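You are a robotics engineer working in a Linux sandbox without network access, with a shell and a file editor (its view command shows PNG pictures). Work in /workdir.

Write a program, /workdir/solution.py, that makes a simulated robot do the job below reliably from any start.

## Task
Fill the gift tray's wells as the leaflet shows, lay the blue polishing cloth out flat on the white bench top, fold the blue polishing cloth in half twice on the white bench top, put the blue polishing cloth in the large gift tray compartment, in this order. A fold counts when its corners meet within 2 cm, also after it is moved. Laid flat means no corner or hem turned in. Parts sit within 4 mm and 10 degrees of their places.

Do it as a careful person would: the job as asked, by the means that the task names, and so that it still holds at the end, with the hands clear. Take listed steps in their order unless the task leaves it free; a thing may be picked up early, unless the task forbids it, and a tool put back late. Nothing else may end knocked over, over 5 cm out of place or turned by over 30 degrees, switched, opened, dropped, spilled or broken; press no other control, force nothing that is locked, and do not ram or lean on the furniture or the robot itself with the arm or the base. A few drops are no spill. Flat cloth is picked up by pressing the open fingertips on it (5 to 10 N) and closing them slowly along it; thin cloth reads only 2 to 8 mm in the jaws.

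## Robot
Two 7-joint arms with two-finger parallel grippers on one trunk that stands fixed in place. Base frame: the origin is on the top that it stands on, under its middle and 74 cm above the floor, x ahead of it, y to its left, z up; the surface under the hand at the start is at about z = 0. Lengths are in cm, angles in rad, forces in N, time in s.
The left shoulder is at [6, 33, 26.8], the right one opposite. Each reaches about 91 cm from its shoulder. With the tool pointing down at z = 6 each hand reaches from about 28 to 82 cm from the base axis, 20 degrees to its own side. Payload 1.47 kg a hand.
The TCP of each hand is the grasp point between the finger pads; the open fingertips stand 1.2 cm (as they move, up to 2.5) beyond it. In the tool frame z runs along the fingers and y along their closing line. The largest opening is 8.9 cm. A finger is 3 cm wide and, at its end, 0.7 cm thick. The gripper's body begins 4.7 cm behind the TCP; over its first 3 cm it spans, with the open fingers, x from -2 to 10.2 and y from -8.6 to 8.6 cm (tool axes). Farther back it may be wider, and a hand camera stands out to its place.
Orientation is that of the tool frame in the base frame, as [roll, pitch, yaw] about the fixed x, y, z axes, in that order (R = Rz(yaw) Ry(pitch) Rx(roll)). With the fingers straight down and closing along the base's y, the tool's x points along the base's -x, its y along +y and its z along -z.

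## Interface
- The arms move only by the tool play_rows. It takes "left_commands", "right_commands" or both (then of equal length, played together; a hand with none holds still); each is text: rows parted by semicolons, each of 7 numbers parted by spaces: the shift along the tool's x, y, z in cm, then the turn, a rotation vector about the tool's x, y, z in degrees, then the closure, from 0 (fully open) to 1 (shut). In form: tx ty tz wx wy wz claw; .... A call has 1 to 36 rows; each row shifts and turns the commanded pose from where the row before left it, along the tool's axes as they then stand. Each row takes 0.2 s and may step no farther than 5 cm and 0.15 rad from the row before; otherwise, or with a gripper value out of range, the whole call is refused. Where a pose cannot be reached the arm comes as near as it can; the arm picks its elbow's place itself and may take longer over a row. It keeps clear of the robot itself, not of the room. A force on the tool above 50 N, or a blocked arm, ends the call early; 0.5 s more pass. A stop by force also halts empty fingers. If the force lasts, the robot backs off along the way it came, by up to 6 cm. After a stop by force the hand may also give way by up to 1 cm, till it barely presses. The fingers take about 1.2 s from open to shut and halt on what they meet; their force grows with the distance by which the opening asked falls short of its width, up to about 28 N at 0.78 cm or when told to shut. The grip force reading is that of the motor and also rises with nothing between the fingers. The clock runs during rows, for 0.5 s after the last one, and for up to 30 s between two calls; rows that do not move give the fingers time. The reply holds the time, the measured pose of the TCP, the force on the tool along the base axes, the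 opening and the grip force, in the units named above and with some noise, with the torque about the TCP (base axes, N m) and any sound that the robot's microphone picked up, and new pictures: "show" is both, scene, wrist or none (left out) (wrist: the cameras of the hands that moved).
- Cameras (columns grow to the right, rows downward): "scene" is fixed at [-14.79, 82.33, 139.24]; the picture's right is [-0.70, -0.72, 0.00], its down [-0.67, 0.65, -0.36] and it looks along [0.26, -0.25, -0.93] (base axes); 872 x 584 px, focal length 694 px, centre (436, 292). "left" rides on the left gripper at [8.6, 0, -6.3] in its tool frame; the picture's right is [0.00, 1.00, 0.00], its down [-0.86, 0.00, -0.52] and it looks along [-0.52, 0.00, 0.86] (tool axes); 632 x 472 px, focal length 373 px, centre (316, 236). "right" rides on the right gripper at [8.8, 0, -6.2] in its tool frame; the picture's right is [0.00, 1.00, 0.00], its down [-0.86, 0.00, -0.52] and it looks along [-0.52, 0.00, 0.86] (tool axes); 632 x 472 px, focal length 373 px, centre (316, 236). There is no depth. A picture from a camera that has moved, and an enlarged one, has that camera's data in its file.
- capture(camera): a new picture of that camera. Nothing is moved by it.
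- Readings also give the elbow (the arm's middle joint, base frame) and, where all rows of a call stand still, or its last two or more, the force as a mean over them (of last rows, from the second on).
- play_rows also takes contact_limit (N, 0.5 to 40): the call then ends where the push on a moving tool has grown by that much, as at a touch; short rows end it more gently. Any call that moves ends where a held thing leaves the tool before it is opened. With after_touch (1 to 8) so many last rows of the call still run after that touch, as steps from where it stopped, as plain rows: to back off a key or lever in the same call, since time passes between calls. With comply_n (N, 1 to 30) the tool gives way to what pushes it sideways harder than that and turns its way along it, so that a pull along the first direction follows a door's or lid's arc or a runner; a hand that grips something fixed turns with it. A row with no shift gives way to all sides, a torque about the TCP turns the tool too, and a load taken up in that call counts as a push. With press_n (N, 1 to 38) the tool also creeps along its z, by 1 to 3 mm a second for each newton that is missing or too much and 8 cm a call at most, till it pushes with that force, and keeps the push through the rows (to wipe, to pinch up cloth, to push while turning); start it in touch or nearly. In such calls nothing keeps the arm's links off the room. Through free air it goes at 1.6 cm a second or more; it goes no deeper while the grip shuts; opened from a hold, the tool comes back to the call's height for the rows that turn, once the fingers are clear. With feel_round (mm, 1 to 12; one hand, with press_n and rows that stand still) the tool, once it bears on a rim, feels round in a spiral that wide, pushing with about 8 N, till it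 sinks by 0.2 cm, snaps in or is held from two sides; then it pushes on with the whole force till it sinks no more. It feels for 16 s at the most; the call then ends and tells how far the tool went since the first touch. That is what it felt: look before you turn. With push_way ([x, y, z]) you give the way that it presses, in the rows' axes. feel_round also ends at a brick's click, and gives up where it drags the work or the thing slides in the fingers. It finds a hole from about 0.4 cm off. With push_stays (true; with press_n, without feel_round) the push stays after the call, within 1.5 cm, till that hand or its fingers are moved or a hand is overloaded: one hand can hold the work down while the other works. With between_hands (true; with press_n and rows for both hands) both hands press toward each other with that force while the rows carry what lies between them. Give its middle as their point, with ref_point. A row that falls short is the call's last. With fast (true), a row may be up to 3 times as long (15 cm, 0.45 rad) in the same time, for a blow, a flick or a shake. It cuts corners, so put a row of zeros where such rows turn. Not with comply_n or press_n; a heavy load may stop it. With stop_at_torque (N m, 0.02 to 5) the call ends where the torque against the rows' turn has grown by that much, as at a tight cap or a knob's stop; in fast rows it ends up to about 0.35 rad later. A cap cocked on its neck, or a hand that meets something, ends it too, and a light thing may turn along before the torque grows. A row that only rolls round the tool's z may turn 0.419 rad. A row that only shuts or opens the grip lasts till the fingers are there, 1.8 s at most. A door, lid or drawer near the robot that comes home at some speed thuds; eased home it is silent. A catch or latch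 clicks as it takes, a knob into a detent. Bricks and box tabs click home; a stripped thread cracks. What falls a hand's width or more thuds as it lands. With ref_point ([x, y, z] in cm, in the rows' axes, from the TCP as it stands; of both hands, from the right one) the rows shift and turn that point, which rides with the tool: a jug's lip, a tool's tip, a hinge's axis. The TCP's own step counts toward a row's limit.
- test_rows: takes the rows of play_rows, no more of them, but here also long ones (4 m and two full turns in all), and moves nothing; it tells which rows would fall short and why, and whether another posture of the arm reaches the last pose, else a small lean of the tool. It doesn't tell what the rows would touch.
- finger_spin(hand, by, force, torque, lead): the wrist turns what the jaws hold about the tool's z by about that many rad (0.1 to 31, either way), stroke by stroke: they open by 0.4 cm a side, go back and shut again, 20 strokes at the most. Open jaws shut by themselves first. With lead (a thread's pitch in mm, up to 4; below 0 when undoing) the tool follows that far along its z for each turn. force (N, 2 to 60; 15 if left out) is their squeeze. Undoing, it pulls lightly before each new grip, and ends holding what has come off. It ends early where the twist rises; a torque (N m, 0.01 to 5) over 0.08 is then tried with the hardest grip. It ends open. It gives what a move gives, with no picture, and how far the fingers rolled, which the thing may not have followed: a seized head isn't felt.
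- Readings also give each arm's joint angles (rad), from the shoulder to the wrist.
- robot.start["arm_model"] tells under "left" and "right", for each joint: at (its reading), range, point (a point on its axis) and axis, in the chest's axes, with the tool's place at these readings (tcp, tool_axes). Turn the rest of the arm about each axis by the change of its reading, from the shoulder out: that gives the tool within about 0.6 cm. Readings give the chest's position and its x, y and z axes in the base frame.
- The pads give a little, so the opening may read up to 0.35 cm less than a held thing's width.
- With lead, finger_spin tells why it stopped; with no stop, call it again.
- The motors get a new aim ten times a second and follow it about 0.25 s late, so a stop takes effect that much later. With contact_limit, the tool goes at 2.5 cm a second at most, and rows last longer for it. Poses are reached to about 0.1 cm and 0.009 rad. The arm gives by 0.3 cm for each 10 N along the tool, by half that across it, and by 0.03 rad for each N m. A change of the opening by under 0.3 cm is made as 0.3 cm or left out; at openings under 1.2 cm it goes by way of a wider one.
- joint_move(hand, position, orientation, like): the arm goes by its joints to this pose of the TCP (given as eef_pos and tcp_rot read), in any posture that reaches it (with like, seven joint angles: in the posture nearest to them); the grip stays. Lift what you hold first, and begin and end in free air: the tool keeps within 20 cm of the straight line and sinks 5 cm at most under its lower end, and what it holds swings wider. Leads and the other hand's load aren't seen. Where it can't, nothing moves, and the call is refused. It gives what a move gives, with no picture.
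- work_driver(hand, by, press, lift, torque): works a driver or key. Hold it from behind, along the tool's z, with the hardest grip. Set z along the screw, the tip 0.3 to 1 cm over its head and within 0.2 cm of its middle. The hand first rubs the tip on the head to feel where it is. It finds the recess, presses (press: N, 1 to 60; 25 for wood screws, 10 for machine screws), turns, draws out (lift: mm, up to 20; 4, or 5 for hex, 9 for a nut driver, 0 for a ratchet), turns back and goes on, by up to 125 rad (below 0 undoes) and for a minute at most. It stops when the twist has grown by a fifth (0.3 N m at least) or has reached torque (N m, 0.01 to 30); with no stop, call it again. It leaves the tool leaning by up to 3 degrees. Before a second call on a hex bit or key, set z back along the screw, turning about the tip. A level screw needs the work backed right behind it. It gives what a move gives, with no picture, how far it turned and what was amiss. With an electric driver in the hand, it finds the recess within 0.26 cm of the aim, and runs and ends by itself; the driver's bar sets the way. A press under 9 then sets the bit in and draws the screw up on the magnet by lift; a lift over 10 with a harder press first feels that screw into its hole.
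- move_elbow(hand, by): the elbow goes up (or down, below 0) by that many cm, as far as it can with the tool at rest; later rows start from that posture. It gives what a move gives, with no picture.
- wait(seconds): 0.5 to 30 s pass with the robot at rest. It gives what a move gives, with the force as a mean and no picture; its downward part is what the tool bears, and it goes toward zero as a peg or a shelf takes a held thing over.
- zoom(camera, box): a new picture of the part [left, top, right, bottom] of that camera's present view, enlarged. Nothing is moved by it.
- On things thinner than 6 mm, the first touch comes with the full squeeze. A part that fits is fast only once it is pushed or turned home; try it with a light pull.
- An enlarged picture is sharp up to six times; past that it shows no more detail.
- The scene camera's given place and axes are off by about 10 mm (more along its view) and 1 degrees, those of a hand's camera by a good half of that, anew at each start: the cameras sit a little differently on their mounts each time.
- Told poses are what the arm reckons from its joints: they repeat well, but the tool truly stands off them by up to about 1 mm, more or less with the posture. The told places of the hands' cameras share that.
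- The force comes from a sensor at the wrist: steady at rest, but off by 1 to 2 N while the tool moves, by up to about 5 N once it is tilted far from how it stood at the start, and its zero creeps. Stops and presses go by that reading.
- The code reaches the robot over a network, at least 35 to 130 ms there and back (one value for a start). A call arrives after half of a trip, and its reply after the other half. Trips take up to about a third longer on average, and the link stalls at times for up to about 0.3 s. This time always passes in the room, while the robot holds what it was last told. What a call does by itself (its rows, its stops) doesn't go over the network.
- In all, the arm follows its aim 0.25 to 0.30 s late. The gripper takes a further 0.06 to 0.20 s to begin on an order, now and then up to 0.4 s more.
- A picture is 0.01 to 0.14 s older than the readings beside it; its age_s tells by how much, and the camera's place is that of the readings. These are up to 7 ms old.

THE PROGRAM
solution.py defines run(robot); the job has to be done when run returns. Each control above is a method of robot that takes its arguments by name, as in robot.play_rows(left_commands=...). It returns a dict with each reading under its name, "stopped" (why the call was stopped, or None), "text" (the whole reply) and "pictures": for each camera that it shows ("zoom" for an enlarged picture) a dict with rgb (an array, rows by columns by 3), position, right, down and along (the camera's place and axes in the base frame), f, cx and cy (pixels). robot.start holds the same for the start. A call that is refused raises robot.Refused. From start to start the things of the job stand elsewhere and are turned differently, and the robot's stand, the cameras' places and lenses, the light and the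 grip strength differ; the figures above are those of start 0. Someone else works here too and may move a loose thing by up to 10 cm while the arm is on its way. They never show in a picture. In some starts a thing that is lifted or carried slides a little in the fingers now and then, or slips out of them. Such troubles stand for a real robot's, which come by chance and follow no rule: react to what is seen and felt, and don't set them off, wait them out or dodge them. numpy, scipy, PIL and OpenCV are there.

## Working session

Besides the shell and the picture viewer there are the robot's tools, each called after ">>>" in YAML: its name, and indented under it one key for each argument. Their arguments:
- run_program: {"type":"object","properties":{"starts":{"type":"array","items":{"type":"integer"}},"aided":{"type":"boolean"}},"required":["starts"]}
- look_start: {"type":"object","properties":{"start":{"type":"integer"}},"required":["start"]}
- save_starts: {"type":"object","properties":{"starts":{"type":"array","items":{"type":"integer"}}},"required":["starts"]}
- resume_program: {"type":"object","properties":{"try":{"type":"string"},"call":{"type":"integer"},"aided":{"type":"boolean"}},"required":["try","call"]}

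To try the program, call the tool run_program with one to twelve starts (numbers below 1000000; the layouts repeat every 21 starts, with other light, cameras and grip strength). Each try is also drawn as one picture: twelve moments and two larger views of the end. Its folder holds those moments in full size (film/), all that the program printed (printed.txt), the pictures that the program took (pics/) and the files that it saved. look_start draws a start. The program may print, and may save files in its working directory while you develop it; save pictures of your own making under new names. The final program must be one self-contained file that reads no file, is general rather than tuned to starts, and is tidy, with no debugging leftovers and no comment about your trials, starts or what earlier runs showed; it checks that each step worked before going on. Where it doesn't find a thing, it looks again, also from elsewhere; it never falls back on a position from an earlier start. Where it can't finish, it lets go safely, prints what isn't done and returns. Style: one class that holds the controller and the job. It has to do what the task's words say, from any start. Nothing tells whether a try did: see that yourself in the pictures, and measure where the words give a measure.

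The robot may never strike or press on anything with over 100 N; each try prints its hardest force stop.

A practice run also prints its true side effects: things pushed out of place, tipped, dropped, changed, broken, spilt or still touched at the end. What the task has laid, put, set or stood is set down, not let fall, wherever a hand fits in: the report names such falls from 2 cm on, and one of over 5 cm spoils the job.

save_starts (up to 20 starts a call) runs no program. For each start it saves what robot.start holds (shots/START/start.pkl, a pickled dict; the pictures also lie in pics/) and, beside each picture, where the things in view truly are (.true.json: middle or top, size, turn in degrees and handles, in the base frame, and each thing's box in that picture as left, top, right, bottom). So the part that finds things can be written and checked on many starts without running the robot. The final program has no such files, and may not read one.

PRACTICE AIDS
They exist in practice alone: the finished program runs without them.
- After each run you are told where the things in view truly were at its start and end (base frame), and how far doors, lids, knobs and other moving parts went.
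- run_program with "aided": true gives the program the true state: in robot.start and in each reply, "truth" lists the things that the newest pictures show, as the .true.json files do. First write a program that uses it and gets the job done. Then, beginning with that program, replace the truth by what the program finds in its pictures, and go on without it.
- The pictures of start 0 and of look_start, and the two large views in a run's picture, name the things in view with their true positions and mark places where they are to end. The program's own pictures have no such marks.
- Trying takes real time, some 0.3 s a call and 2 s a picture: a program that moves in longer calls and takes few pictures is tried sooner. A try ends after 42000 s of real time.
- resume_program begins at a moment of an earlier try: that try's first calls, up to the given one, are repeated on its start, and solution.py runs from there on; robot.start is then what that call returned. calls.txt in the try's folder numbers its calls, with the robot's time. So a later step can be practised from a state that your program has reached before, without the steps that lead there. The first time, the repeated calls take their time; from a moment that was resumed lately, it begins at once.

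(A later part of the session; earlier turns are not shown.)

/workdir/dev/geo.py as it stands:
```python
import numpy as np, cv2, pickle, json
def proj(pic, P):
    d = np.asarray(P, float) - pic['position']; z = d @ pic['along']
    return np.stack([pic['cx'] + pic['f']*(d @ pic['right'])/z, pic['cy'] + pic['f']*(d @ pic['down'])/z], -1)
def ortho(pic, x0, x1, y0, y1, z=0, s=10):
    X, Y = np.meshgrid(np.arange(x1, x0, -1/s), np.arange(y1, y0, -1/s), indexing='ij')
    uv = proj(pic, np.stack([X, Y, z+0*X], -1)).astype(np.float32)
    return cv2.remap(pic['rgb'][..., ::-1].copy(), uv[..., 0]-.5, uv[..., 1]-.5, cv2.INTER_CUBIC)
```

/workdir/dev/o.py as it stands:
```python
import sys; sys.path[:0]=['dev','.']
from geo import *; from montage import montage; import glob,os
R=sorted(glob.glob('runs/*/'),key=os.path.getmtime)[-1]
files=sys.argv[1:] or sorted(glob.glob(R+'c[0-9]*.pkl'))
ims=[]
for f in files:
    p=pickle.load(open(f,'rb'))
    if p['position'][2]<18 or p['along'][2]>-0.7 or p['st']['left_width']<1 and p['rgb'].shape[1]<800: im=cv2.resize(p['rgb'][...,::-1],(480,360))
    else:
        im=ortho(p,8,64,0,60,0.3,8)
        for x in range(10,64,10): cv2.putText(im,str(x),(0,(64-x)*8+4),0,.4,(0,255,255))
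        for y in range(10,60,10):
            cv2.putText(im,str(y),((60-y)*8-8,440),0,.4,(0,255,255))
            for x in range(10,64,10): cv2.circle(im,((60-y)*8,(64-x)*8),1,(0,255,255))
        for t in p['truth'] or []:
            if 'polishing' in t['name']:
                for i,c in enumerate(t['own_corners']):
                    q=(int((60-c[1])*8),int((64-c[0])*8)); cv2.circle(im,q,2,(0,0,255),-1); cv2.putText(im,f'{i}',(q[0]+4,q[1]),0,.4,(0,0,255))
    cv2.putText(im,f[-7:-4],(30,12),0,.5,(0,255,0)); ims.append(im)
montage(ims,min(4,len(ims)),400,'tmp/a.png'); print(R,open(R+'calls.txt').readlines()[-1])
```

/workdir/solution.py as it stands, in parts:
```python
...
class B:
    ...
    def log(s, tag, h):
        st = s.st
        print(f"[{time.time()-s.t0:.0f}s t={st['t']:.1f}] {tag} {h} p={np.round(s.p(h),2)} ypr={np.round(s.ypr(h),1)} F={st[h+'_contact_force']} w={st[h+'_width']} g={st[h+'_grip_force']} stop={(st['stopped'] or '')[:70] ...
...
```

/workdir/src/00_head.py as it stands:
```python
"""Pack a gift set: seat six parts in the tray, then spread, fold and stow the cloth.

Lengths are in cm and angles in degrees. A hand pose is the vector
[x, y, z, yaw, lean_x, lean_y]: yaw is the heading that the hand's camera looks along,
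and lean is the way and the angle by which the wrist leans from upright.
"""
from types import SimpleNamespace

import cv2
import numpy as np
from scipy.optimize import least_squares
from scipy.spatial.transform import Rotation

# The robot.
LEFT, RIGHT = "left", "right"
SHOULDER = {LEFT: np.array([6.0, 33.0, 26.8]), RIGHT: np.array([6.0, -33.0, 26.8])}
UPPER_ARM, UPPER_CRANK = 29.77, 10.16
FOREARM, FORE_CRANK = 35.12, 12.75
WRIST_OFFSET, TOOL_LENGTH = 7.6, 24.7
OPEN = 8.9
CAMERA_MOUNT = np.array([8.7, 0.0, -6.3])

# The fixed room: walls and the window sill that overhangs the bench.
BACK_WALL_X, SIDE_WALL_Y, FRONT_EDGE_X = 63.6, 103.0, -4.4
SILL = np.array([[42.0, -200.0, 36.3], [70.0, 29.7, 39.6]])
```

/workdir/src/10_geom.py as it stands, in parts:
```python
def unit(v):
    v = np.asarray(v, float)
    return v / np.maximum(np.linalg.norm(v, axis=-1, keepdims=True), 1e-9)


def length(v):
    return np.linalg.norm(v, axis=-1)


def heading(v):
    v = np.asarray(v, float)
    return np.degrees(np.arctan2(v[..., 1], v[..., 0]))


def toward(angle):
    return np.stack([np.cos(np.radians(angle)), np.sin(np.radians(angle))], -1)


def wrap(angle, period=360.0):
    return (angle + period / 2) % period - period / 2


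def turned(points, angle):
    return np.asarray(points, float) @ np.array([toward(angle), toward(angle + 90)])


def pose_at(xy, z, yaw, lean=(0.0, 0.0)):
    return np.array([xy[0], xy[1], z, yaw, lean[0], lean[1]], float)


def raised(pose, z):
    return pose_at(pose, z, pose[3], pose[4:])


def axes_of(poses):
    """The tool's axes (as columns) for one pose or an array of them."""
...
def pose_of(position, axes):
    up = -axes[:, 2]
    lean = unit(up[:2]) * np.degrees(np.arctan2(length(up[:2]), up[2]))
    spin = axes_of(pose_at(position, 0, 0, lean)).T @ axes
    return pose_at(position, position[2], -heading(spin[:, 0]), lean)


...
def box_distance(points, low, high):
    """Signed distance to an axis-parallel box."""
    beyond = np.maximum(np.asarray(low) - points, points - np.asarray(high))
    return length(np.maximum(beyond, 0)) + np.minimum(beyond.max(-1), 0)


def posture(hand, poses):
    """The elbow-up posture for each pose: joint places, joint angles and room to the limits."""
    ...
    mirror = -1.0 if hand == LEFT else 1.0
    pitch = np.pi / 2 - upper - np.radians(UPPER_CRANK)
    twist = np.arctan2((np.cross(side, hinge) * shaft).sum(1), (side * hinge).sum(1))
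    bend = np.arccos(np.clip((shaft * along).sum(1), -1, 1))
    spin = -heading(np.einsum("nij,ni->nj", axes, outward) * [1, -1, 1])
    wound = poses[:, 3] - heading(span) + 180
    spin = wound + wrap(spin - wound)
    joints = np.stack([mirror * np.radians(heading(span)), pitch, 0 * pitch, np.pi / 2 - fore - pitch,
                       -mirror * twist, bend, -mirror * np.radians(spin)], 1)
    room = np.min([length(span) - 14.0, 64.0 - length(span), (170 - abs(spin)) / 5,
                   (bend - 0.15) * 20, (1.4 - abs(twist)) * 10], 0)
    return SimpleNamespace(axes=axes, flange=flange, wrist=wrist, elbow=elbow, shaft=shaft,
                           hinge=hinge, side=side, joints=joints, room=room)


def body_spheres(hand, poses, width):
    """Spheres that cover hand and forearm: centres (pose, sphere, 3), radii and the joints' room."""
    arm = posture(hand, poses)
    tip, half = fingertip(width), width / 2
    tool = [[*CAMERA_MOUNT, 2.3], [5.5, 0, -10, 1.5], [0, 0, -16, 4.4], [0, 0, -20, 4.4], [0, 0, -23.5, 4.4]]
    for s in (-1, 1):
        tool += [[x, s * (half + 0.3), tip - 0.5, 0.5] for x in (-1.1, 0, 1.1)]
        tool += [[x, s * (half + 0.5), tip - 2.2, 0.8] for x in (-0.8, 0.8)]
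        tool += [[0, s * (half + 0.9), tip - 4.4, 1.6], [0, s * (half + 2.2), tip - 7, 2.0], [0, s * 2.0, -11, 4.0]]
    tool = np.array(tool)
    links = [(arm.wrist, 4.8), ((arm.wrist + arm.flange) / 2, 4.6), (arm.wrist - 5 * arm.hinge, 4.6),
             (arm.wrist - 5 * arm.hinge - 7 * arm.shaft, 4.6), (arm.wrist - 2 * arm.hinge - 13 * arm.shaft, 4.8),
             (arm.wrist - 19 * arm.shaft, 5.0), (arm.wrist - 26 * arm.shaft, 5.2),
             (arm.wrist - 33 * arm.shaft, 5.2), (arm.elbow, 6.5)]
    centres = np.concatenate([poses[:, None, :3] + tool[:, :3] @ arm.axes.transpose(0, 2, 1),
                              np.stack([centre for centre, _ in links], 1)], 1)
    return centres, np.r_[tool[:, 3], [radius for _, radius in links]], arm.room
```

View /workdir/tmp/a.png

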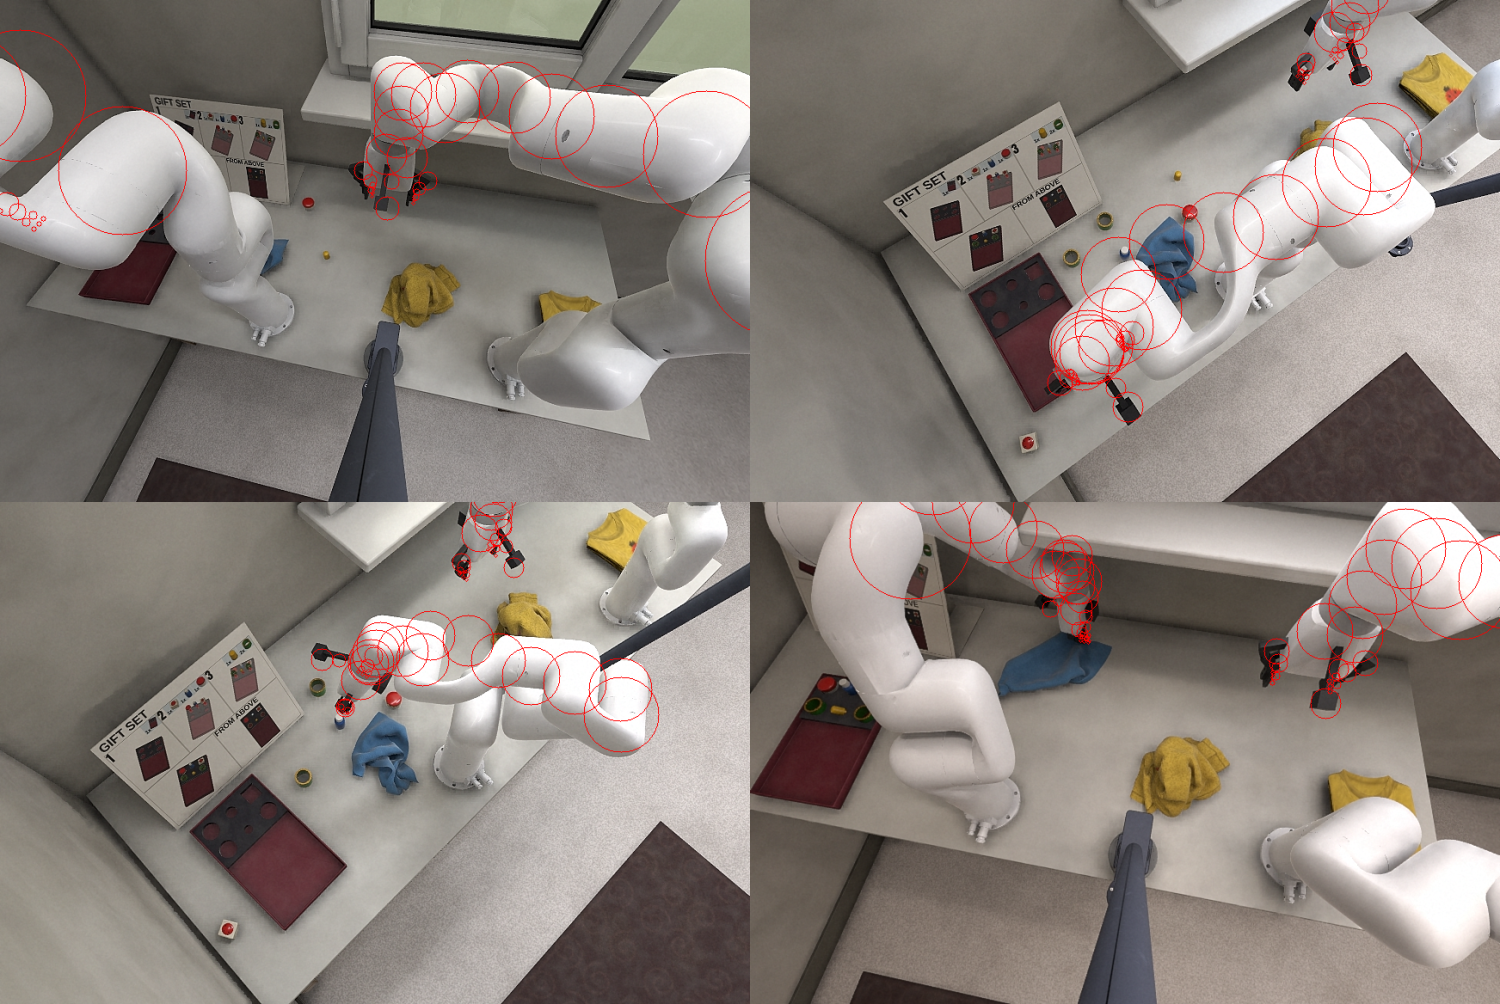

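```bash
cd /workdir; python3 - <<'E'
s=open('src/10_geom.py').read()
s=s.replace("-mirror * twist, bend","mirror * twist, bend").replace("hinge=hinge, side=side,","hinge=mirror * hinge, side=mirror * side,")
s=s.replace("(arm.wrist - 33 * arm.shaft, 5.2), (arm.elbow, 6.5)]","(arm.wrist - 33 * arm.shaft - 2 * arm.side, 6.0), (arm.elbow - 2 * arm.side, 7.5)]")
open('src/10_geom.py','w').write(s)
E
cat > src/30_core.py <<'E'


class GiftPacker:
    """The two-arm controller and the job. A step that can't go on raises RuntimeError."""

    def __init__(self, robot):
        self.robot = robot
        self.now = dict(robot.start)
        self.opening = {hand: self.now[hand + "_width"] for hand in SHOULDER}
        self.mount = {hand: np.zeros(7) for hand in SHOULDER}
        self.tray = None
        self.leaflet = None
        self.clutter = {}
        self.done = []

    # ------------------------------------------------------------------ motion

    def pose(self, hand):
        """The measured pose, its yaw counted the way the last joint is wound."""
        axes = Rotation.from_euler("xyz", self.now[hand + "_tcp_rot"]).as_matrix()
        pose = pose_of(self.now[hand + "_eef_pos"], axes)
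        spin = np.degrees(self.now[hand + "_joint angles"][6]) * (1 if hand == LEFT else -1)
        near = heading(pose[:2] - SHOULDER[hand][:2]) - 180 + spin
        pose[3] = near + wrap(pose[3] - near)
        return pose

    def width(self, hand):
        return self.now[hand + "_width"]

    @staticmethod
    def unwound(hand, pose):
        """The same pose with the yaw that lies within the last joint's range."""
        middle = heading(pose[:2] - SHOULDER[hand][:2]) - 180
        return pose_at(pose, pose[2], middle + wrap(pose[3] - middle), pose[4:])

    @staticmethod
    def steps(waypoints, step=4.0):
        """Poses along straight legs, the first left out. A waypoint may hold a pose per hand."""
        poses = []
        for a, b in zip(waypoints, waypoints[1:]):
            change = np.asarray(b) - a
            count = max(1, np.ceil(length(change[..., :3]).max() / step), np.ceil(length(change[..., 3:]).max() / 7.5))
            poses.extend(np.linspace(a, b, int(count) + 1)[1:])
        return np.array(poses)

    def room_distance(self, points):
        """Distance from points to the furniture, the robot's columns and the things on the bench."""
        flat = points[..., :2]
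        gaps = [BACK_WALL_X - points[..., 0], SIDE_WALL_Y - points[..., 1], box_distance(points, *SILL) - 0.5,
                length(flat) - 7.0]
        gaps += [np.maximum(length(flat - shoulder[:2]) - 7.0, points[..., 2] - 30) for shoulder in SHOULDER.values()]
        if self.leaflet is not None:
            local = turned(flat - self.leaflet[:2], -self.leaflet[2])
            face = 0.454 * points[..., 2] - 0.891 * local[..., 0]
            beyond = np.stack([face, abs(local[..., 1]) - 21.0, points[..., 2] - 26.5], -1)
            gaps.append(box_distance(beyond, -1e3, 0) - 0.3)
        return np.min(gaps, 0)

    def clutter_distance(self, points, ignore=()):
        """Distance from points to the tray and to the loose things, each a set of upright cylinders."""
        gaps = [np.full(points.shape[:-1], 99.0)]
        if self.tray is not None and "tray" not in ignore:
            local = np.dstack([turned(points[..., :2] - self.tray[:2], -self.tray[2]), points[..., 2]])
            gaps.append(box_distance(local, [*-TRAY_HALF, -9], [*TRAY_HALF, TRAY_RIM]))
        for name, cylinders in self.clutter.items():
            if name not in ignore:
                for x, y, radius, height in cylinders:
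                    gaps.append(np.maximum(length(points[..., :2] - [x, y]) - radius, points[..., 2] - height))
        return np.min(gaps, 0)

    def margin(self, hand, poses, width=None, ignore=()):
        """The least room that the arm has at these poses; below zero they can't be taken."""
        poses = np.atleast_2d(poses)
        centres, radii, room = body_spheres(hand, poses, self.width(hand) if width is None else width)
        gaps = np.minimum(self.room_distance(centres), self.clutter_distance(centres, ignore)) - radii
        return min(room.min(), gaps.min())

    def play(self, paths, openings=None, **options):
        """Run the hands through equally many poses. Tells whether the rows were stopped."""
        rows = {}
        for hand, poses in paths.items():
            poses = np.vstack([self.pose(hand), poses])
            axes = axes_of(poses)
            shifts = np.einsum("nij,ni->nj", axes[:-1], np.diff(poses[:, :3], axis=0))
            turns = Rotation.from_matrix(axes[:-1].transpose(0, 2, 1) @ axes[1:]).as_rotvec(degrees=True)
            asked = np.broadcast_to(self.opening[hand] if openings is None else openings, len(shifts))
            self.opening[hand] = asked[-1]
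            table = np.c_[shifts, turns, np.clip(1 - asked / OPEN, 0, 1)]
            rows[hand + "_commands"] = [" ".join(f"{value:.4f}" for value in row) for row in table]
        for first in range(0, len(shifts), 36):
            commands = {key: ";".join(lines[first:first + 36]) for key, lines in rows.items()}
            self.now.update(self.robot.play_rows(**commands, **options))
            if self.now["stopped"]:
                return True
        return False

    def follow(self, paths, openings=None):
        """Play paths that should meet nothing, and check that the hands arrived."""
        if self.play(paths, openings):
            raise RuntimeError(self.now["stopped"])
        for hand, poses in paths.items():
            if length(self.pose(hand)[:3] - poses[-1][:3]) > 1.5:
                raise RuntimeError(f"the {hand} hand fell short of its goal")

    def move(self, hand, *waypoints, step=3.0, opening=None):
        self.follow({hand: self.steps([self.pose(hand), *waypoints], step)}, opening)

    def move_both(self, *waypoints, step=2.5):
        """Move both hands in step; each waypoint is a pair of poses, left then right."""
        poses = self.steps([np.array([self.pose(LEFT), self.pose(RIGHT)]), *map(np.array, waypoints)], step)
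        self.follow({LEFT: poses[:, 0], RIGHT: poses[:, 1]})

    def grip(self, hand, opening, rows=1, **options):
        openings = np.linspace(self.opening[hand], opening, rows + 1)[1:]
        self.play({hand: np.tile(self.pose(hand), (rows, 1))}, openings, **options)

    def rest(self, seconds=0.5):
        self.now.update(self.robot.wait(seconds=seconds))

    def routes(self, hand, start, goal):
        """Ways through free air, the plainest first."""
        base = SHOULDER[hand][:2]
        angles = [heading(pose[:2] - base) for pose in (start, goal)]

        def drawn_in(pose, z):
            xy = base + 28.5 * unit(pose[:2] - base) if hand == LEFT else [min(pose[0], 30.0), pose[1]]
            return pose_at(xy, z, pose[3], pose[4:])

        def halfway(z):
            xy = base + 30.0 * toward(np.mean(angles)) if hand == LEFT else [28.0, (start[1] + goal[1]) / 2]
            return pose_at(xy, z, (start[3] + goal[3]) / 2)

        yield []
        for z in sorted({max(start[2], goal[2], floor) for floor in (0.0, 14.0, 22.0, 30.0)}):
            exits = [[[raised(pose, z)], [drawn_in(pose, pose[2]), drawn_in(pose, z)],
                      [drawn_in(pose, z)], [pose_at(pose, z, pose[3])]] for pose in (start, goal)]
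            for out in exits[0]:
                for back in exits[1]:
                    yield out + back[::-1]
                    yield out + [halfway(z)] + back[::-1]

    def travel(self, hand, goal, opening=None, ignore=(), step=4.5):
        """Go to a pose by a way that keeps the arm clear."""
        start = self.pose(hand)
        width = max(self.width(hand), opening or 0)
        wanted = min(1.5, self.margin(hand, [start, goal], width, ignore) - 0.2)
        for vias in self.routes(hand, start, goal):
            way = [start, *vias, goal]
            if self.margin(hand, self.steps(way, 1.5), width, ignore) >= wanted:
                return self.follow({hand: self.steps(way, step)}, opening)
        raise RuntimeError(f"no clear way for the {hand} hand")
E
cat > dev/dbg.py <<'E'


import pickle as _pk, time as _tm, sys as _sys, traceback as _tb
np.set_printoptions(precision=1, suppress=True, linewidth=200)
_log = open('log.txt', 'w')
def LOG(*a): print(*a, file=_log, flush=True)
class Spy:
    def __init__(s, robot):
        s.r = robot; s.start = robot.start; s.Refused = robot.Refused; s.n = 0; s.st = dict(robot.start); s.truth = robot.start.get('truth'); s.t0 = _tm.time(); s.job = None
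    def __getattr__(s, name):
        f = getattr(s.r, name)
        def call(**k):
            who = '>'.join(x.name for x in _tb.extract_stack()[-7:-1] if x.name not in ('play', 'follow', 'run', '<module>', 'main', '<lambda>', '<listcomp>'))
            r = f(**k); s.n += 1
            s.truth = r.get('truth', s.truth)
            if name in ('capture', 'zoom'):
                pic = list(r['pictures'].values())[0]
                _pk.dump({**{a: b for a, b in pic.items() if a != 'rgb'}, 'cam': k['camera'], 'truth': s.truth, 'who': who, 'job': {a: b for a, b in vars(s.job).items() if a not in ('robot', 'now')} if s.job else None,
                          'png': cv2.imencode('.png', pic['rgb'])[1], 'st': {a: b for a, b in s.st.items() if a not in ('pictures', 'truth')}}, open(f'c{s.n:03d}.pkl', 'wb'))
                LOG(f'#{s.n} cap {k["camera"]} {who}')
            else:
                s.st.update(r)
                hands = [h for h in ('left', 'right') if h+'_commands' in k or k.get('hand') == h]
                for h in hands:
                    LOG(f"#{s.n} [{_tm.time()-s.t0:.0f}s t={s.st['t']:.0f}] {who} {h[0]} {pose_of(s.st[h+'_eef_pos'], Rotation.from_euler('xyz', s.st[h+'_tcp_rot']).as_matrix())} z={s.st[h+'_eef_pos'][2]} F={np.array(s.st[h+'_contact_force'])} w={s.st[h+'_width']} g={s.st[h+'_grip_force']} q3,7={s.st[h+'_joint angles'][2]:.1f},{s.st[h+'_joint angles'][6]:.1f}")
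                for l in r['text'].split('\n'):
                    if not l.startswith(('t:', 'left_', 'right_', 'chest', 'head pan', 'stops so', 'hardest', 'truth')) and 'joints allow' not in l and 'as much as was asked' not in l: LOG('    !!', l[:200])
            return r
        return call
    def things(s, name): return [t for t in s.truth or [] if name in t['name']]
    def cloth(s):
        for t in s.things('polishing cloth'): LOG('CLOTH', t['own_corners'], 'open', t['lies_open'], 'top', t['top_z']); return np.array(t['own_corners'])
def begin(robot):
    spy = Spy(robot); j = GiftPacker(spy); spy.job = j
    for h in SHOULDER:
        if robot.start[h+'_grip_force'] > 5: j.opening[h] = 0.0
    return spy, j
E
cat >> dev/geo.py <<'E'
def load(f):
    p=pickle.load(open(f,'rb'))
    if 'png' in p: p['rgb']=cv2.imdecode(p['png'],1)
    return p
E
sed -i "s/p=pickle.load(open(f,'rb'))/p=load(f)/; s/f\[-7:-4\]/f[-8:-4]/; s/p\['st'\]\['left_width'\]<1 and p\['rgb'\].shape\[1\]<800/p['st'].get(p.get('cam','left')+'_width',9)<1/" dev/o.py
cat > mk.sh <<'E'
cat src/[0-8]*.py dev/dbg.py "$@" > solution.py; python3 -m py_compile solution.py
E
cat > dev/tp.py <<'E'
def pinch(j, h, p, w=3.0, f=6, rows=3):
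    j.travel(h, raised(p, 7), opening=w)
    j.move(h, raised(p, 3.6), step=2)
    j.play({h: j.steps([j.pose(h), raised(p, 1.8)], 0.3)}, contact_limit=3)
    j.grip(h, 0, rows, press_n=f)
P = lambda *a: np.array((list(a)+[0, 0])[:6], float)
E
cat > dev/e12.py <<'E'
def run(robot):
    s, j = begin(robot)
    g = P(28, -15, 26, -120)
    j.now.update(s.joint_move(hand=RIGHT, position=g[:3].tolist(), orientation=Rotation.from_matrix(axes_of(g)).as_euler('xyz').tolist(), like=posture(RIGHT, g[None]).joints[0].tolist()))
    pinch(j, RIGHT, P(29.8, 19.4, 0, -97)); s.capture(camera=RIGHT); s.cloth()
    d = length(j.pose(LEFT)[:2]-j.pose(RIGHT)[:2]); LOG(d)
    def pair(x, y, z, lean=0, d=d): return [P(x, y, z, -100), P(*([x, y]+d*toward(-100)), z, -100, *(lean*toward(170)))]
    j.move_both(pair(28, 44, 26)); s.capture(camera=LEFT); s.capture(camera=RIGHT); s.capture(camera='scene'); s.cloth()
    W = [pair(28, 44, 26), pair(47, 40.5, 7, 30), pair(52, 39.5, 3.4, 30)]
    S = j.steps([np.array(w) for w in W], 1); LOG(j.margin(LEFT, S[:, 0]), j.margin(RIGHT, S[:, 1]))
    j.move_both(*W[1:]); s.capture(camera=RIGHT); s.cloth()
    j.grip(LEFT, 3.5); j.move(LEFT, raised(j.pose(LEFT), 10)); j.travel(LEFT, P(36, 36, 32, -90, 0, -10)); s.capture(camera=LEFT); s.cloth()
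E
sh mk.sh dev/tp.py dev/e12.py
cat > l.sh <<'E'
R=$(ls -dt runs/*/ | head -1); grep -E "${1:-.}" $R/log.txt | cut -c1-190; python3 dev/o.py; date
E
```

```text
(no output)
```

>>> resume_program:
  try: "009_start1"
  call: 106
  aided: true

```text
start 1: the program ran to its end; ended at 198 s after 16 calls; force stops 0; side effects: none; picture: runs/015_start1/film.png
truly, at the start (base frame, cm): gift tray middle [14.2, 76.0, 1.1], turned -89.0 degrees; napkin ring middle [31.1, 48.4, 1.4], turned -72.0 degrees; thimble middle [28.2, 27.5, 1.4], turned -91.0 degrees; napkin ring middle [27.9, 58.0, 1.4], turned -84.0 degrees; pill pot middle [35.2, 41.5, 1.6], turned -100.0 degrees; polish phial middle [37.7, 49.7, 2.6], turned -80.0 degrees; brooch mount middle [17.9, 93.6, 1.3], turned -98.0 degrees; blue polishing cloth middle [19.5, 44.7, 1.6], its own corners [[13.6, 49.4, 0.1], [9.6, 43.4, 1.0], [29.2, 41.0, 0.1], [22.7, 53.4, 0.1]], 26% lying open; white bench top top [29.6, 19.2, 0.0], turned -90.0 degrees; large gift tray compartment top [8.0, 75.9, 0.4], turned -89.0 degrees; yellow t-shirt middle [19.9, -7.1, 3.2], its own corners (two of the hem, then the upper outer ends) [[12.0, -7.5, 0.1], [19.2, -6.7, 0.1], [24.8, -16.9, 0.1], [14.4, 0.6, 0.1]], the middle of its top edge [28.3, -9.3, 0.5], 20% lying open
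truly, at the end (base frame, cm): gift tray middle [14.2, 76.0, 1.1], turned -89.0 degrees; napkin ring middle [20.7, 82.4, 1.9], turned -41.0 degrees; thimble middle [20.6, 76.6, 2.4], turned -59.0 degrees; napkin ring middle [20.9, 69.7, 1.9], turned -52.0 degrees; brooch mount middle [27.1, 69.8, 1.8], turned 91.0 degrees; blue polishing cloth middle [40.1, 37.7, 1.5], its own corners [[35.7, 40.0, 0.1], [28.4, 30.4, 0.3], [39.6, 41.7, 0.6], [47.6, 40.5, 0.1]], 29% lying open; white bench top top [29.6, 19.2, 0.0], turned -90.0 degrees; yellow t-shirt middle [19.9, -7.1, 3.2], its own corners (two of the hem, then the upper outer ends) [[12.0, -7.5, 0.1], [19.2, -6.7, 0.1], [24.8, -16.9, 0.1], [14.4, 0.6, 0.1]], the middle of its top edge [28.3, -9.3, 0.5], 20% lying open
```

```bash
cd /workdir; sh l.sh
```

```text
#1 [15s t=178] _run_module_as_main>_run_code r [  27.9  -14.9   25.9 -120.1    0.1   -0. ] z=25.95 F=[-0.1 -0.2  0.1] w=8.88 g=0.1 q3,7=0.0,-0.4
#2 [24s t=181] pinch>travel r [ 29.8  19.4   7.  -96.8  -0.1   0.3] z=6.98 F=[0.1 0.  0.3] w=3.0 g=0.0 q3,7=0.3,-0.2
#3 [28s t=182] pinch>move r [ 29.8  19.5   3.6 -96.8   0.   -0.4] z=3.64 F=[ 0.3 -0.1  0.5] w=3.0 g=0.1 q3,7=0.2,-0.2
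#4 [34s t=183] _run_module_as_main>_run_code>pinch r [ 29.9  19.4   2.7 -97.3  -0.   -0.1] z=2.68 F=[-0.1 -0.8  1.2] w=3.0 g=0.0 q3,7=0.2,-0.2
#5 [43s t=186] _run_code>pinch>grip r [ 29.8  19.5   2.6 -97.2  -0.1  -0.1] z=2.61 F=[ 0.  -0.6  5.6] w=0.0 g=21.6 q3,7=0.2,-0.2
#6 cap right _run_module_as_main>_run_code
CLOTH [[31.5, 24.3, 2.7], [29.1, 16.5, 0.2], [33.2, 31.9, 0.1], [34.4, 48.0, 0.0]] open 0.39 top 3.5
28.695044868408903
#7 [56s t=188] _run_code>move_both l [ 28.   44.   25.9 -99.9  -0.2   0.1] z=25.94 F=[ 0.7  0.2 -0.3] w=0.29 g=9.8 q3,7=0.2,0.8
#7 [56s t=188] _run_code>move_both r [  23.    15.7   25.7 -100.1    0.1    0.2] z=25.67 F=[ 0.5 -0.2  0.2] w=0.0 g=21.7 q3,7=0.3,-0.1
#8 cap left _run_module_as_main>_run_code
#9 cap right _run_module_as_main>_run_code
#10 cap scene _run_module_as_main>_run_code
CLOTH [[30.1, 39.5, 0.2], [26.8, 28.4, 0.3], [28.1, 44.7, 4.7], [25.3, 44.4, 21.2]] open 0.21 top 24.8
5.459655408365761 0.6068442543244155
#11 [73s t=192] _run_code>move_both l [  52.    39.5    3.4 -100.3    0.4   -0.2] z=3.37 F=[-0.3  0.   1.5] w=0.29 g=9.3 q3,7=0.4,1.5
#11 [73s t=192] _run_code>move_both r [ 47.1  11.3   3.5 -99.7 -29.7   5. ] z=3.48 F=[-0.1  0.1  0.7] w=0.0 g=22.2 q3,7=-0.0,0.2
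#12 cap right _run_module_as_main>_run_code
CLOTH [[35.4, 40.0, 0.5], [28.3, 30.5, 0.3], [39.7, 41.7, 0.7], [49.5, 40.6, 0.4]] open 0.29 top 5.7
#13 [80s t=194] _run_module_as_main>_run_code>grip l [  51.9   39.5    3.3 -100.3    0.2   -0.2] z=3.29 F=[ 0.5 -0.1  0.6] w=3.48 g=0.0 q3,7=0.4,1.5
#14 [83s t=195] _run_code>move l [  51.9   39.4   10.1 -100.3    0.2   -0.2] z=10.05 F=[ 0.5  0.2 -0.5] w=3.48 g=0.0 q3,7=0.5,1.4
#15 [85s t=198] _run_code>travel l [ 36.   36.1  32.  -89.8  -0.2  -9.7] z=31.99 F=[ 0.6  0.2 -0.1] w=3.48 g=0.0 q3,7=0.5,1.3
#16 cap left _run_module_as_main>_run_code
CLOTH [[35.7, 40.0, 0.1], [28.4, 30.4, 0.3], [39.6, 41.7, 0.6], [47.6, 40.5, 0.1]] open 0.29 top 5.6
runs/015_start1/ 122 197.7 s capture

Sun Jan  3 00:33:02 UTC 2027
```

View /workdir/tmp/a.png

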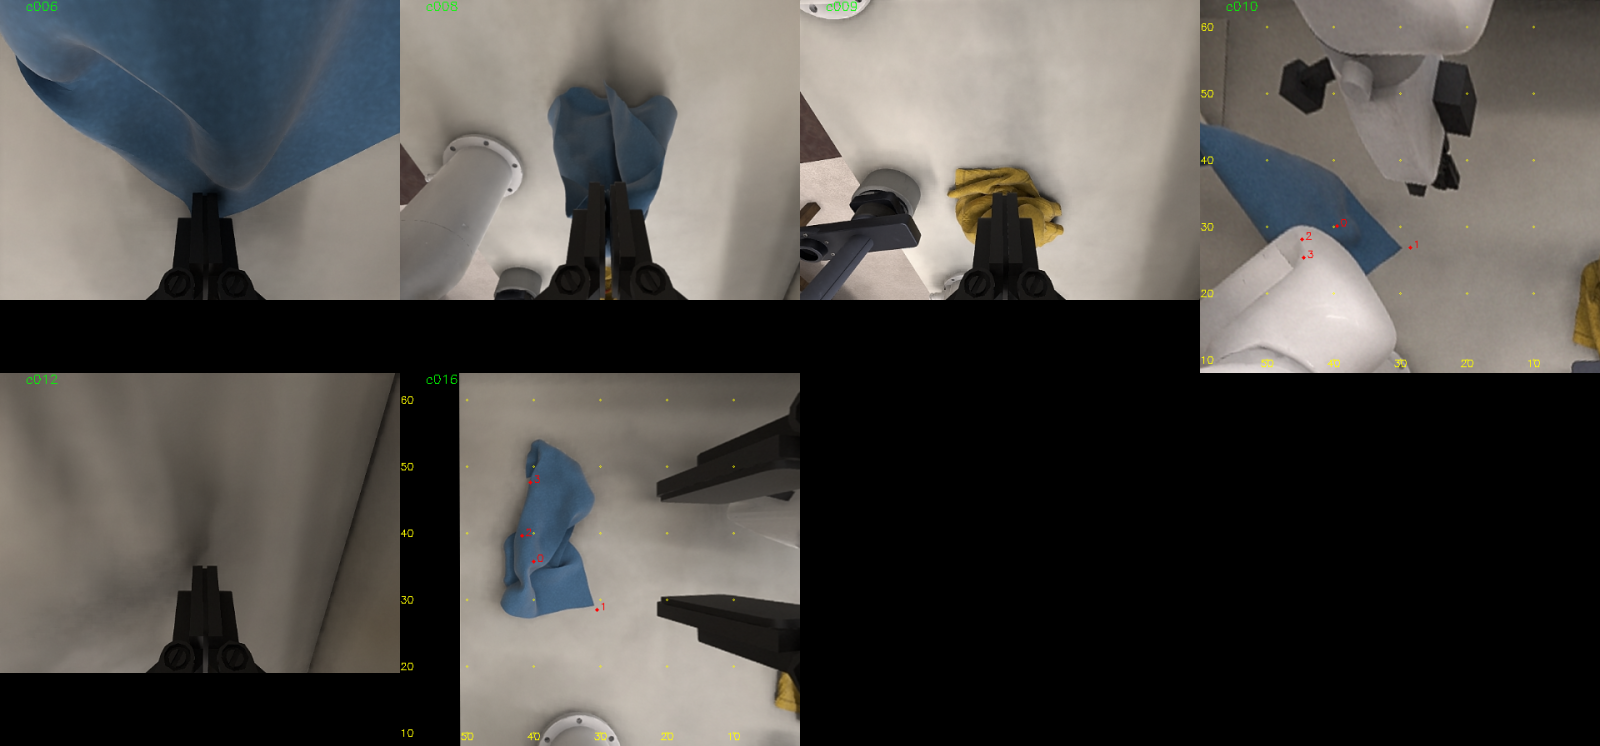

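```bash
cd /workdir; sed -i "s/'main', '<lambda>'/'main', '_run_module_as_main', '_run_code', '<lambda>'/" dev/dbg.py; cat > dev/tp.py <<'E'
def pinch(j, h, p, w=4.0, f=7, rows=None):
    j.travel(h, raised(p, 7), opening=w)
    j.move(h, raised(p, 3.6), step=2)
    j.play({h: j.steps([j.pose(h), raised(p, 1.8)], 0.3)}, contact_limit=3)
    j.grip(h, 0, rows or int(w/0.4), press_n=f)
    return j.width(h) > 0.05
P = lambda *a: np.array((list(a)+[0, 0])[:6], float)
E
python3 - <<'E'
s=open('dev/e12.py').read().split('\n')
s=[l for l in s if 'joint_move' not in l]
s='\n'.join(s).replace("    pinch(j, RIGHT, P(29.8, 19.4, 0, -97)); s.capture(camera=RIGHT); s.cloth()","    ok = pinch(j, RIGHT, P(29.9, 19.9, 0, -97), 4.2); s.capture(camera=RIGHT); s.cloth()\n    if not ok: return")
open('dev/e12.py','w').write(s)
E
sh mk.sh dev/tp.py dev/e12.py
```

```text
(no output)
```

>>> resume_program:
  try: "015_start1"
  call: 108
  aided: true

```text
start 1: the program ran to its end; ended at 202 s after 15 calls; force stops 0; side effects: polishing cloth is still touched; picture: runs/016_start1/film.png
truly, at the start (base frame, cm): gift tray middle [14.2, 76.0, 1.1], turned -89.0 degrees; napkin ring middle [31.1, 48.4, 1.4], turned -72.0 degrees; thimble middle [28.2, 27.5, 1.4], turned -91.0 degrees; napkin ring middle [27.9, 58.0, 1.4], turned -84.0 degrees; pill pot middle [35.2, 41.5, 1.6], turned -100.0 degrees; polish phial middle [37.7, 49.7, 2.6], turned -80.0 degrees; brooch mount middle [17.9, 93.6, 1.3], turned -98.0 degrees; blue polishing cloth middle [19.5, 44.7, 1.6], its own corners [[13.6, 49.4, 0.1], [9.6, 43.4, 1.0], [29.2, 41.0, 0.1], [22.7, 53.4, 0.1]], 26% lying open; white bench top top [29.6, 19.2, 0.0], turned -90.0 degrees; large gift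 tray compartment top [8.0, 75.9, 0.4], turned -89.0 degrees; yellow t-shirt middle [19.9, -7.1, 3.2], its own corners (two of the hem, then the upper outer ends) [[12.0, -7.5, 0.1], [19.2, -6.7, 0.1], [24.8, -16.9, 0.1], [14.4, 0.6, 0.1]], the middle of its top edge [28.3, -9.3, 0.5], 20% lying open
truly, at the end (base frame, cm): gift tray middle [14.2, 76.0, 1.1], turned -89.0 degrees; napkin ring middle [20.7, 82.4, 1.9], turned -41.0 degrees; thimble middle [20.6, 76.6, 2.4], turned -59.0 degrees; napkin ring middle [20.9, 69.7, 1.9], turned -52.0 degrees; pill pot middle [26.9, 82.5, 2.1], turned -69.0 degrees; polish phial middle [26.9, 76.1, 3.1], turned -49.0 degrees; brooch mount middle [27.1, 69.8, 1.8], turned 91.0 degrees; blue polishing cloth middle [45.4, 27.3, 0.8], its own corners [[31.8, 25.7, 0.1], [47.4, 8.6, 0.1], [34.6, 30.8, 0.1], [47.3, 36.9, 0.7]], 42% lying open; white bench top top [29.6, 19.2, 0.0], turned -90.0 degrees; yellow t-shirt middle [19.9, -7.1, 3.2], its own corners (two of the hem, then the upper outer ends) [[12.0, -7.5, 0.1], [19.2, -6.7, 0.1], [24.8, -16.9, 0.1], [14.4, 0.6, 0.1]], the middle of its top edge [28.3, -9.3, 0.5], 20% lying open
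```

```bash
cd /workdir; sh l.sh 'CLOTH|grip|both|!!'
```

```text
#4 [30s t=190] pinch>grip r [ 30.1  20.1   2.6 -97.1  -0.2  -0.2] z=2.65 F=[0.3 0.2 7.1] w=0.2 g=27.8 q3,7=0.2,-0.2
CLOTH [[31.5, 23.5, 2.0], [29.2, 16.4, 0.1], [33.2, 31.9, 0.1], [34.4, 48.0, 0.0]] open 0.37 top 3.6
#6 [41s t=192] move_both l [ 28.   44.   26.  -99.9  -0.2   0.1] z=26.01 F=[ 0.2 -0.4  0.2] w=0.29 g=9.3 q3,7=0.2,0.8
#6 [41s t=192] move_both r [ 23.   16.2  25.6 -99.8   0.1   0.3] z=25.6 F=[ 0.  -0.1 -0.2] w=0.2 g=28.0 q3,7=0.3,-0.1
CLOTH [[26.0, 29.4, 3.3], [21.2, 14.4, 21.1], [28.3, 33.9, 5.9], [24.9, 43.9, 21.1]] open 0.23 top 24.9
#10 [57s t=196] move_both l [ 52.   39.4   3.3 -99.9   0.1   0. ] z=3.3 F=[-0.1 -0.3  1.3] w=0.29 g=9.4 q3,7=0.4,1.5
#10 [57s t=196] move_both r [  47.2   11.8    3.3 -100.3  -29.1    5.4] z=3.31 F=[-0.3 -0.4  0.5] w=0.2 g=27.9 q3,7=0.0,0.2
CLOTH [[31.8, 25.7, 0.1], [47.4, 8.6, 0.1], [34.7, 30.8, 0.1], [47.6, 37.2, 1.3]] open 0.42 top 3.5
#12 [61s t=198] grip l [ 51.9  39.4   3.3 -99.9   0.1   0. ] z=3.3 F=[-0.1  0.1  0.3] w=3.48 g=0.1 q3,7=0.4,1.5
CLOTH [[31.8, 25.7, 0.1], [47.4, 8.6, 0.1], [34.6, 30.8, 0.1], [47.3, 36.9, 0.7]] open 0.42 top 3.7
runs/016_start1/ 123 201.5 s capture

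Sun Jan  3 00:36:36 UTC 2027
```

View /workdir/tmp/a.png

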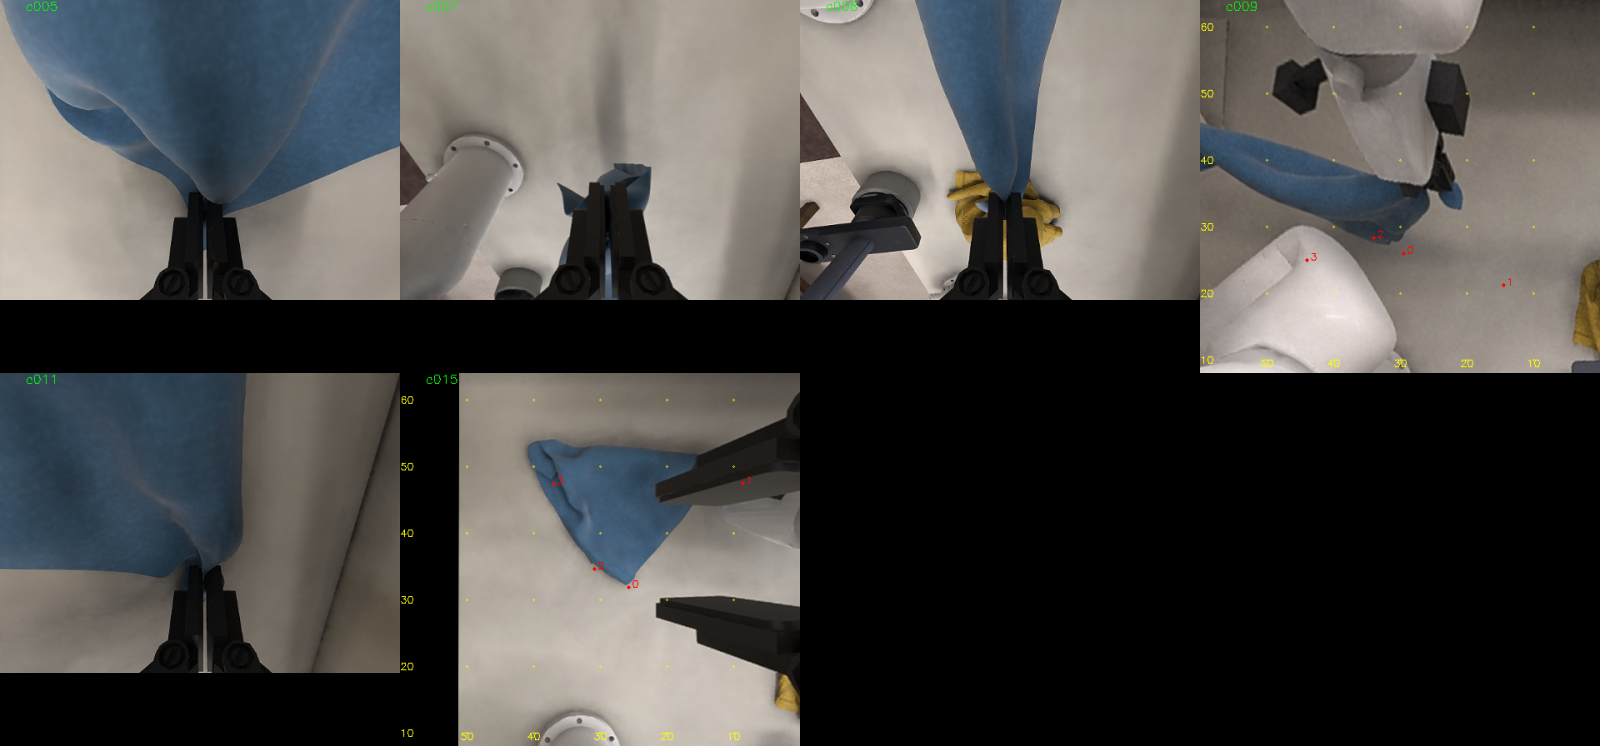

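```bash
cd /workdir; cat > dev/e13.py <<'E'
def run(robot):
    s, j = begin(robot)
    j.move(RIGHT, P(45, 5, 3.4, -100, -29, 5), step=2); s.capture(camera='scene'); C = s.cloth()
    e = unit(C[1,:2]-C[0,:2]); a = heading(e)+35
    ok = pinch(j, LEFT, P(*(C[0,:2]+3.2*toward(a)), 0, a-180 if False else a-20), 4.2); s.capture(camera=LEFT); s.cloth()
    if not ok: return
    d = length(j.pose(LEFT)[:2]-j.pose(RIGHT)[:2]); LOG(d)
    def pair(x, y, z, lean=0, d=d): return [P(x, y, z, 0), P(*([x, y]+d*toward(-100)), z, -70, *(lean*toward(170)))]
    return
E
python3 - <<'E'
exec(open('/workdir/src/00_head.py').read()+open('/workdir/src/10_geom.py').read())
for l in [[32,22,3,-30,0,0],[32,22,3,-195,0,0],[35,25,3,-195,0,0],[35,25,3,-60,0,0]]:
  for r in [[47,12,3,-100,-29,5],[47,12,3,-100,0,0],[47,12,3,-100,0,-20]]:
    a,ra,m=body_spheres(LEFT,np.array([l],float),4); b,rb,_=body_spheres(RIGHT,np.array([r],float),0)
    print(l,r,m.round(1),(length(a[0][:,None]-b[0])-ra[:,None]-rb).min().round(1))
E
```

```text
[32, 22, 3, -30, 0, 0] [47, 12, 3, -100, -29, 5] [-0.6] 0.0
[32, 22, 3, -30, 0, 0] [47, 12, 3, -100, 0, 0] [-0.6] 8.1
[32, 22, 3, -30, 0, 0] [47, 12, 3, -100, 0, -20] [-0.6] 10.3
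[32, 22, 3, -195, 0, 0] [47, 12, 3, -100, -29, 5] [4.7] 0.0
[32, 22, 3, -195, 0, 0] [47, 12, 3, -100, 0, 0] [4.7] 3.5
[32, 22, 3, -195, 0, 0] [47, 12, 3, -100, 0, -20] [4.7] 4.1
[35, 25, 3, -195, 0, 0] [47, 12, 3, -100, -29, 5] [4.8] -1.8
[35, 25, 3, -195, 0, 0] [47, 12, 3, -100, 0, 0] [4.8] 1.0
[35, 25, 3, -195, 0, 0] [47, 12, 3, -100, 0, -20] [4.8] 2.9
[35, 25, 3, -60, 0, 0] [47, 12, 3, -100, -29, 5] [4.8] 2.3
[35, 25, 3, -60, 0, 0] [47, 12, 3, -100, 0, 0] [4.8] 7.5
[35, 25, 3, -60, 0, 0] [47, 12, 3, -100, 0, -20] [4.8] 8.2
```

```bash
cd /workdir; cat > dev/e13.py <<'E'
def run(robot):
    s, j = begin(robot)
    j.move(RIGHT, P(47.2, 11.8, 3.4, -100), step=2); s.capture(camera=RIGHT); C = s.cloth()
    a = heading(C[1,:2]-C[0,:2])+42
    ok = pinch(j, LEFT, P(*(C[0,:2]+2.7*toward(a)), 0, a-90), 3.6); s.capture(camera=LEFT); s.cloth()
    if not ok: return
    d = length(j.pose(LEFT)[:2]-j.pose(RIGHT)[:2]); LOG(d)
    def pair(x, y, z, lean=0, yl=-100, d=20.5): return [P(x, y, z, yl), P(*([x, y]+d*toward(-100)), z, -100, *(lean*toward(170)))]
    j.move_both([P(34, 28, 6, -100), P(43, 12, 6, -100, -15, 0)], [P(32, 36, 16, -100), P(33, 16, 16, -100)], pair(25, 42, 31))
    s.capture(camera=RIGHT); s.capture(camera='scene'); s.cloth()
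    W = [pair(25, 42, 31), pair(36, 40, 21, 15), pair(50, 37.5, 7, 30, -70), pair(54, 37, 3.4, 30, -60)]
    S = j.steps([np.array(w) for w in W], 1); LOG(j.margin(LEFT, S[:, 0]), j.margin(RIGHT, S[:, 1]))
    j.move_both(*W[1:]); s.capture(camera=RIGHT); s.capture(camera=LEFT); s.cloth()
    j.grip(LEFT, 3.5); j.grip(RIGHT, 3.5); j.move(LEFT, raised(j.pose(LEFT), 8)); j.move(RIGHT, raised(j.pose(RIGHT), 7))
    j.travel(RIGHT, P(28, -15, 26, -120))
    j.travel(LEFT, P(34, 36, 36, -90, 5, -10)); s.capture(camera=LEFT); s.capture(camera='scene'); s.cloth()
E
sh mk.sh dev/tp.py dev/e13.py
```

```text
(no output)
```

>>> resume_program:
  try: "016_start1"
  call: 123
  aided: true

```text
start 1: the program crashed; ended at 203 s after 1 calls; force stops 1, the hardest at 50 N; side effects: polishing cloth is still touched; picture: runs/017_start1/film.png
truly, at the start (base frame, cm): gift tray middle [14.2, 76.0, 1.1], turned -89.0 degrees; napkin ring middle [31.1, 48.4, 1.4], turned -72.0 degrees; thimble middle [28.2, 27.5, 1.4], turned -91.0 degrees; napkin ring middle [27.9, 58.0, 1.4], turned -84.0 degrees; pill pot middle [35.2, 41.5, 1.6], turned -100.0 degrees; polish phial middle [37.7, 49.7, 2.6], turned -80.0 degrees; brooch mount middle [17.9, 93.6, 1.3], turned -98.0 degrees; blue polishing cloth middle [19.5, 44.7, 1.6], its own corners [[13.6, 49.4, 0.1], [9.6, 43.4, 1.0], [29.2, 41.0, 0.1], [22.7, 53.4, 0.1]], 26% lying open; white bench top top [29.6, 19.2, 0.0], turned -90.0 degrees; large gift tray compartment top [8.0, 75.9, 0.4], turned -89.0 degrees; yellow t-shirt middle [19.9, -7.1, 3.2], its own corners (two of the hem, then the upper outer ends) [[12.0, -7.5, 0.1], [19.2, -6.7, 0.1], [24.8, -16.9, 0.1], [14.4, 0.6, 0.1]], the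 middle of its top edge [28.3, -9.3, 0.5], 20% lying open
truly, at the end (base frame, cm): gift tray middle [14.2, 76.0, 1.1], turned -89.0 degrees; napkin ring middle [20.7, 82.4, 1.9], turned -41.0 degrees; thimble middle [20.6, 76.6, 2.4], turned -59.0 degrees; napkin ring middle [20.9, 69.7, 1.9], turned -52.0 degrees; pill pot middle [26.9, 82.5, 2.1], turned -69.0 degrees; polish phial middle [26.9, 76.1, 3.1], turned -49.0 degrees; brooch mount middle [27.1, 69.8, 1.8], turned 91.0 degrees; blue polishing cloth middle [45.3, 27.3, 0.8], its own corners [[31.8, 25.7, 0.1], [46.5, 8.7, 0.1], [34.6, 30.8, 0.1], [47.3, 36.9, 0.8]], 42% lying open; white bench top top [29.6, 19.2, 0.0], turned -90.0 degrees; yellow t-shirt middle [19.9, -7.1, 3.2], its own corners (two of the hem, then the upper outer ends) [[12.0, -7.5, 0.1], [19.2, -6.7, 0.1], [24.8, -16.9, 0.1], [14.4, 0.6, 0.1]], the middle of its top edge [28.3, -9.3, 0.5], 20% lying open
Traceback (most recent call last):
  File "solution.py", line 338, in run
    j.move(RIGHT, P(47.2, 11.8, 3.4, -100), step=2); s.capture(camera=RIGHT); C = s.cloth()
    ~~~~~~^^^^^^^^^^^^^^^^^^^^^^^^^^^^^^^^^^^^^^^^^
  File "solution.py", line 246, in move
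    self.follow({hand: self.steps([self.pose(hand), *waypoints], step)}, opening)
    ~~~~~~~~~~~^^^^^^^^^^^^^^^^^^^^^^^^^^^^^^^^^^^^^^^^^^^^^^^^^^^^^^^^^^^^^^^^^^
  File "solution.py", line 240, in follow
    raise RuntimeError(self.now["stopped"])
RuntimeError: stopped in row 4 (right hand): the force on the tool passed its limit at 50 N (the readings are from after the stop); the commanded pose is now the measured one
```

```bash
cd /workdir; sh l.sh 'CLOTH|grip|both|!!|^[-0-9]'
```

```text
    !! the right forearm leant on something, up to 14 N
    !! stopped in row 4 (right hand): the force on the tool passed its limit at 50 N (the readings are from after the stop); the commanded pose is now the measured one
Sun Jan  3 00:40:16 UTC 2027Traceback (most recent call last):
  File "/workdir/dev/o.py", line 20, in <module>
    montage(ims,min(4,len(ims)),400,'tmp/a.png'); print(R,open(R+'calls.txt').readlines()[-1])
    ~~~~~~~^^^^^^^^^^^^^^^^^^^^^^^^^^^^^^^^^^^^^
  File "/workdir/montage.py", line 9, in montage
    h=max(i.shape[0] for i in ims)
ValueError: max() iterable argument is empty
```

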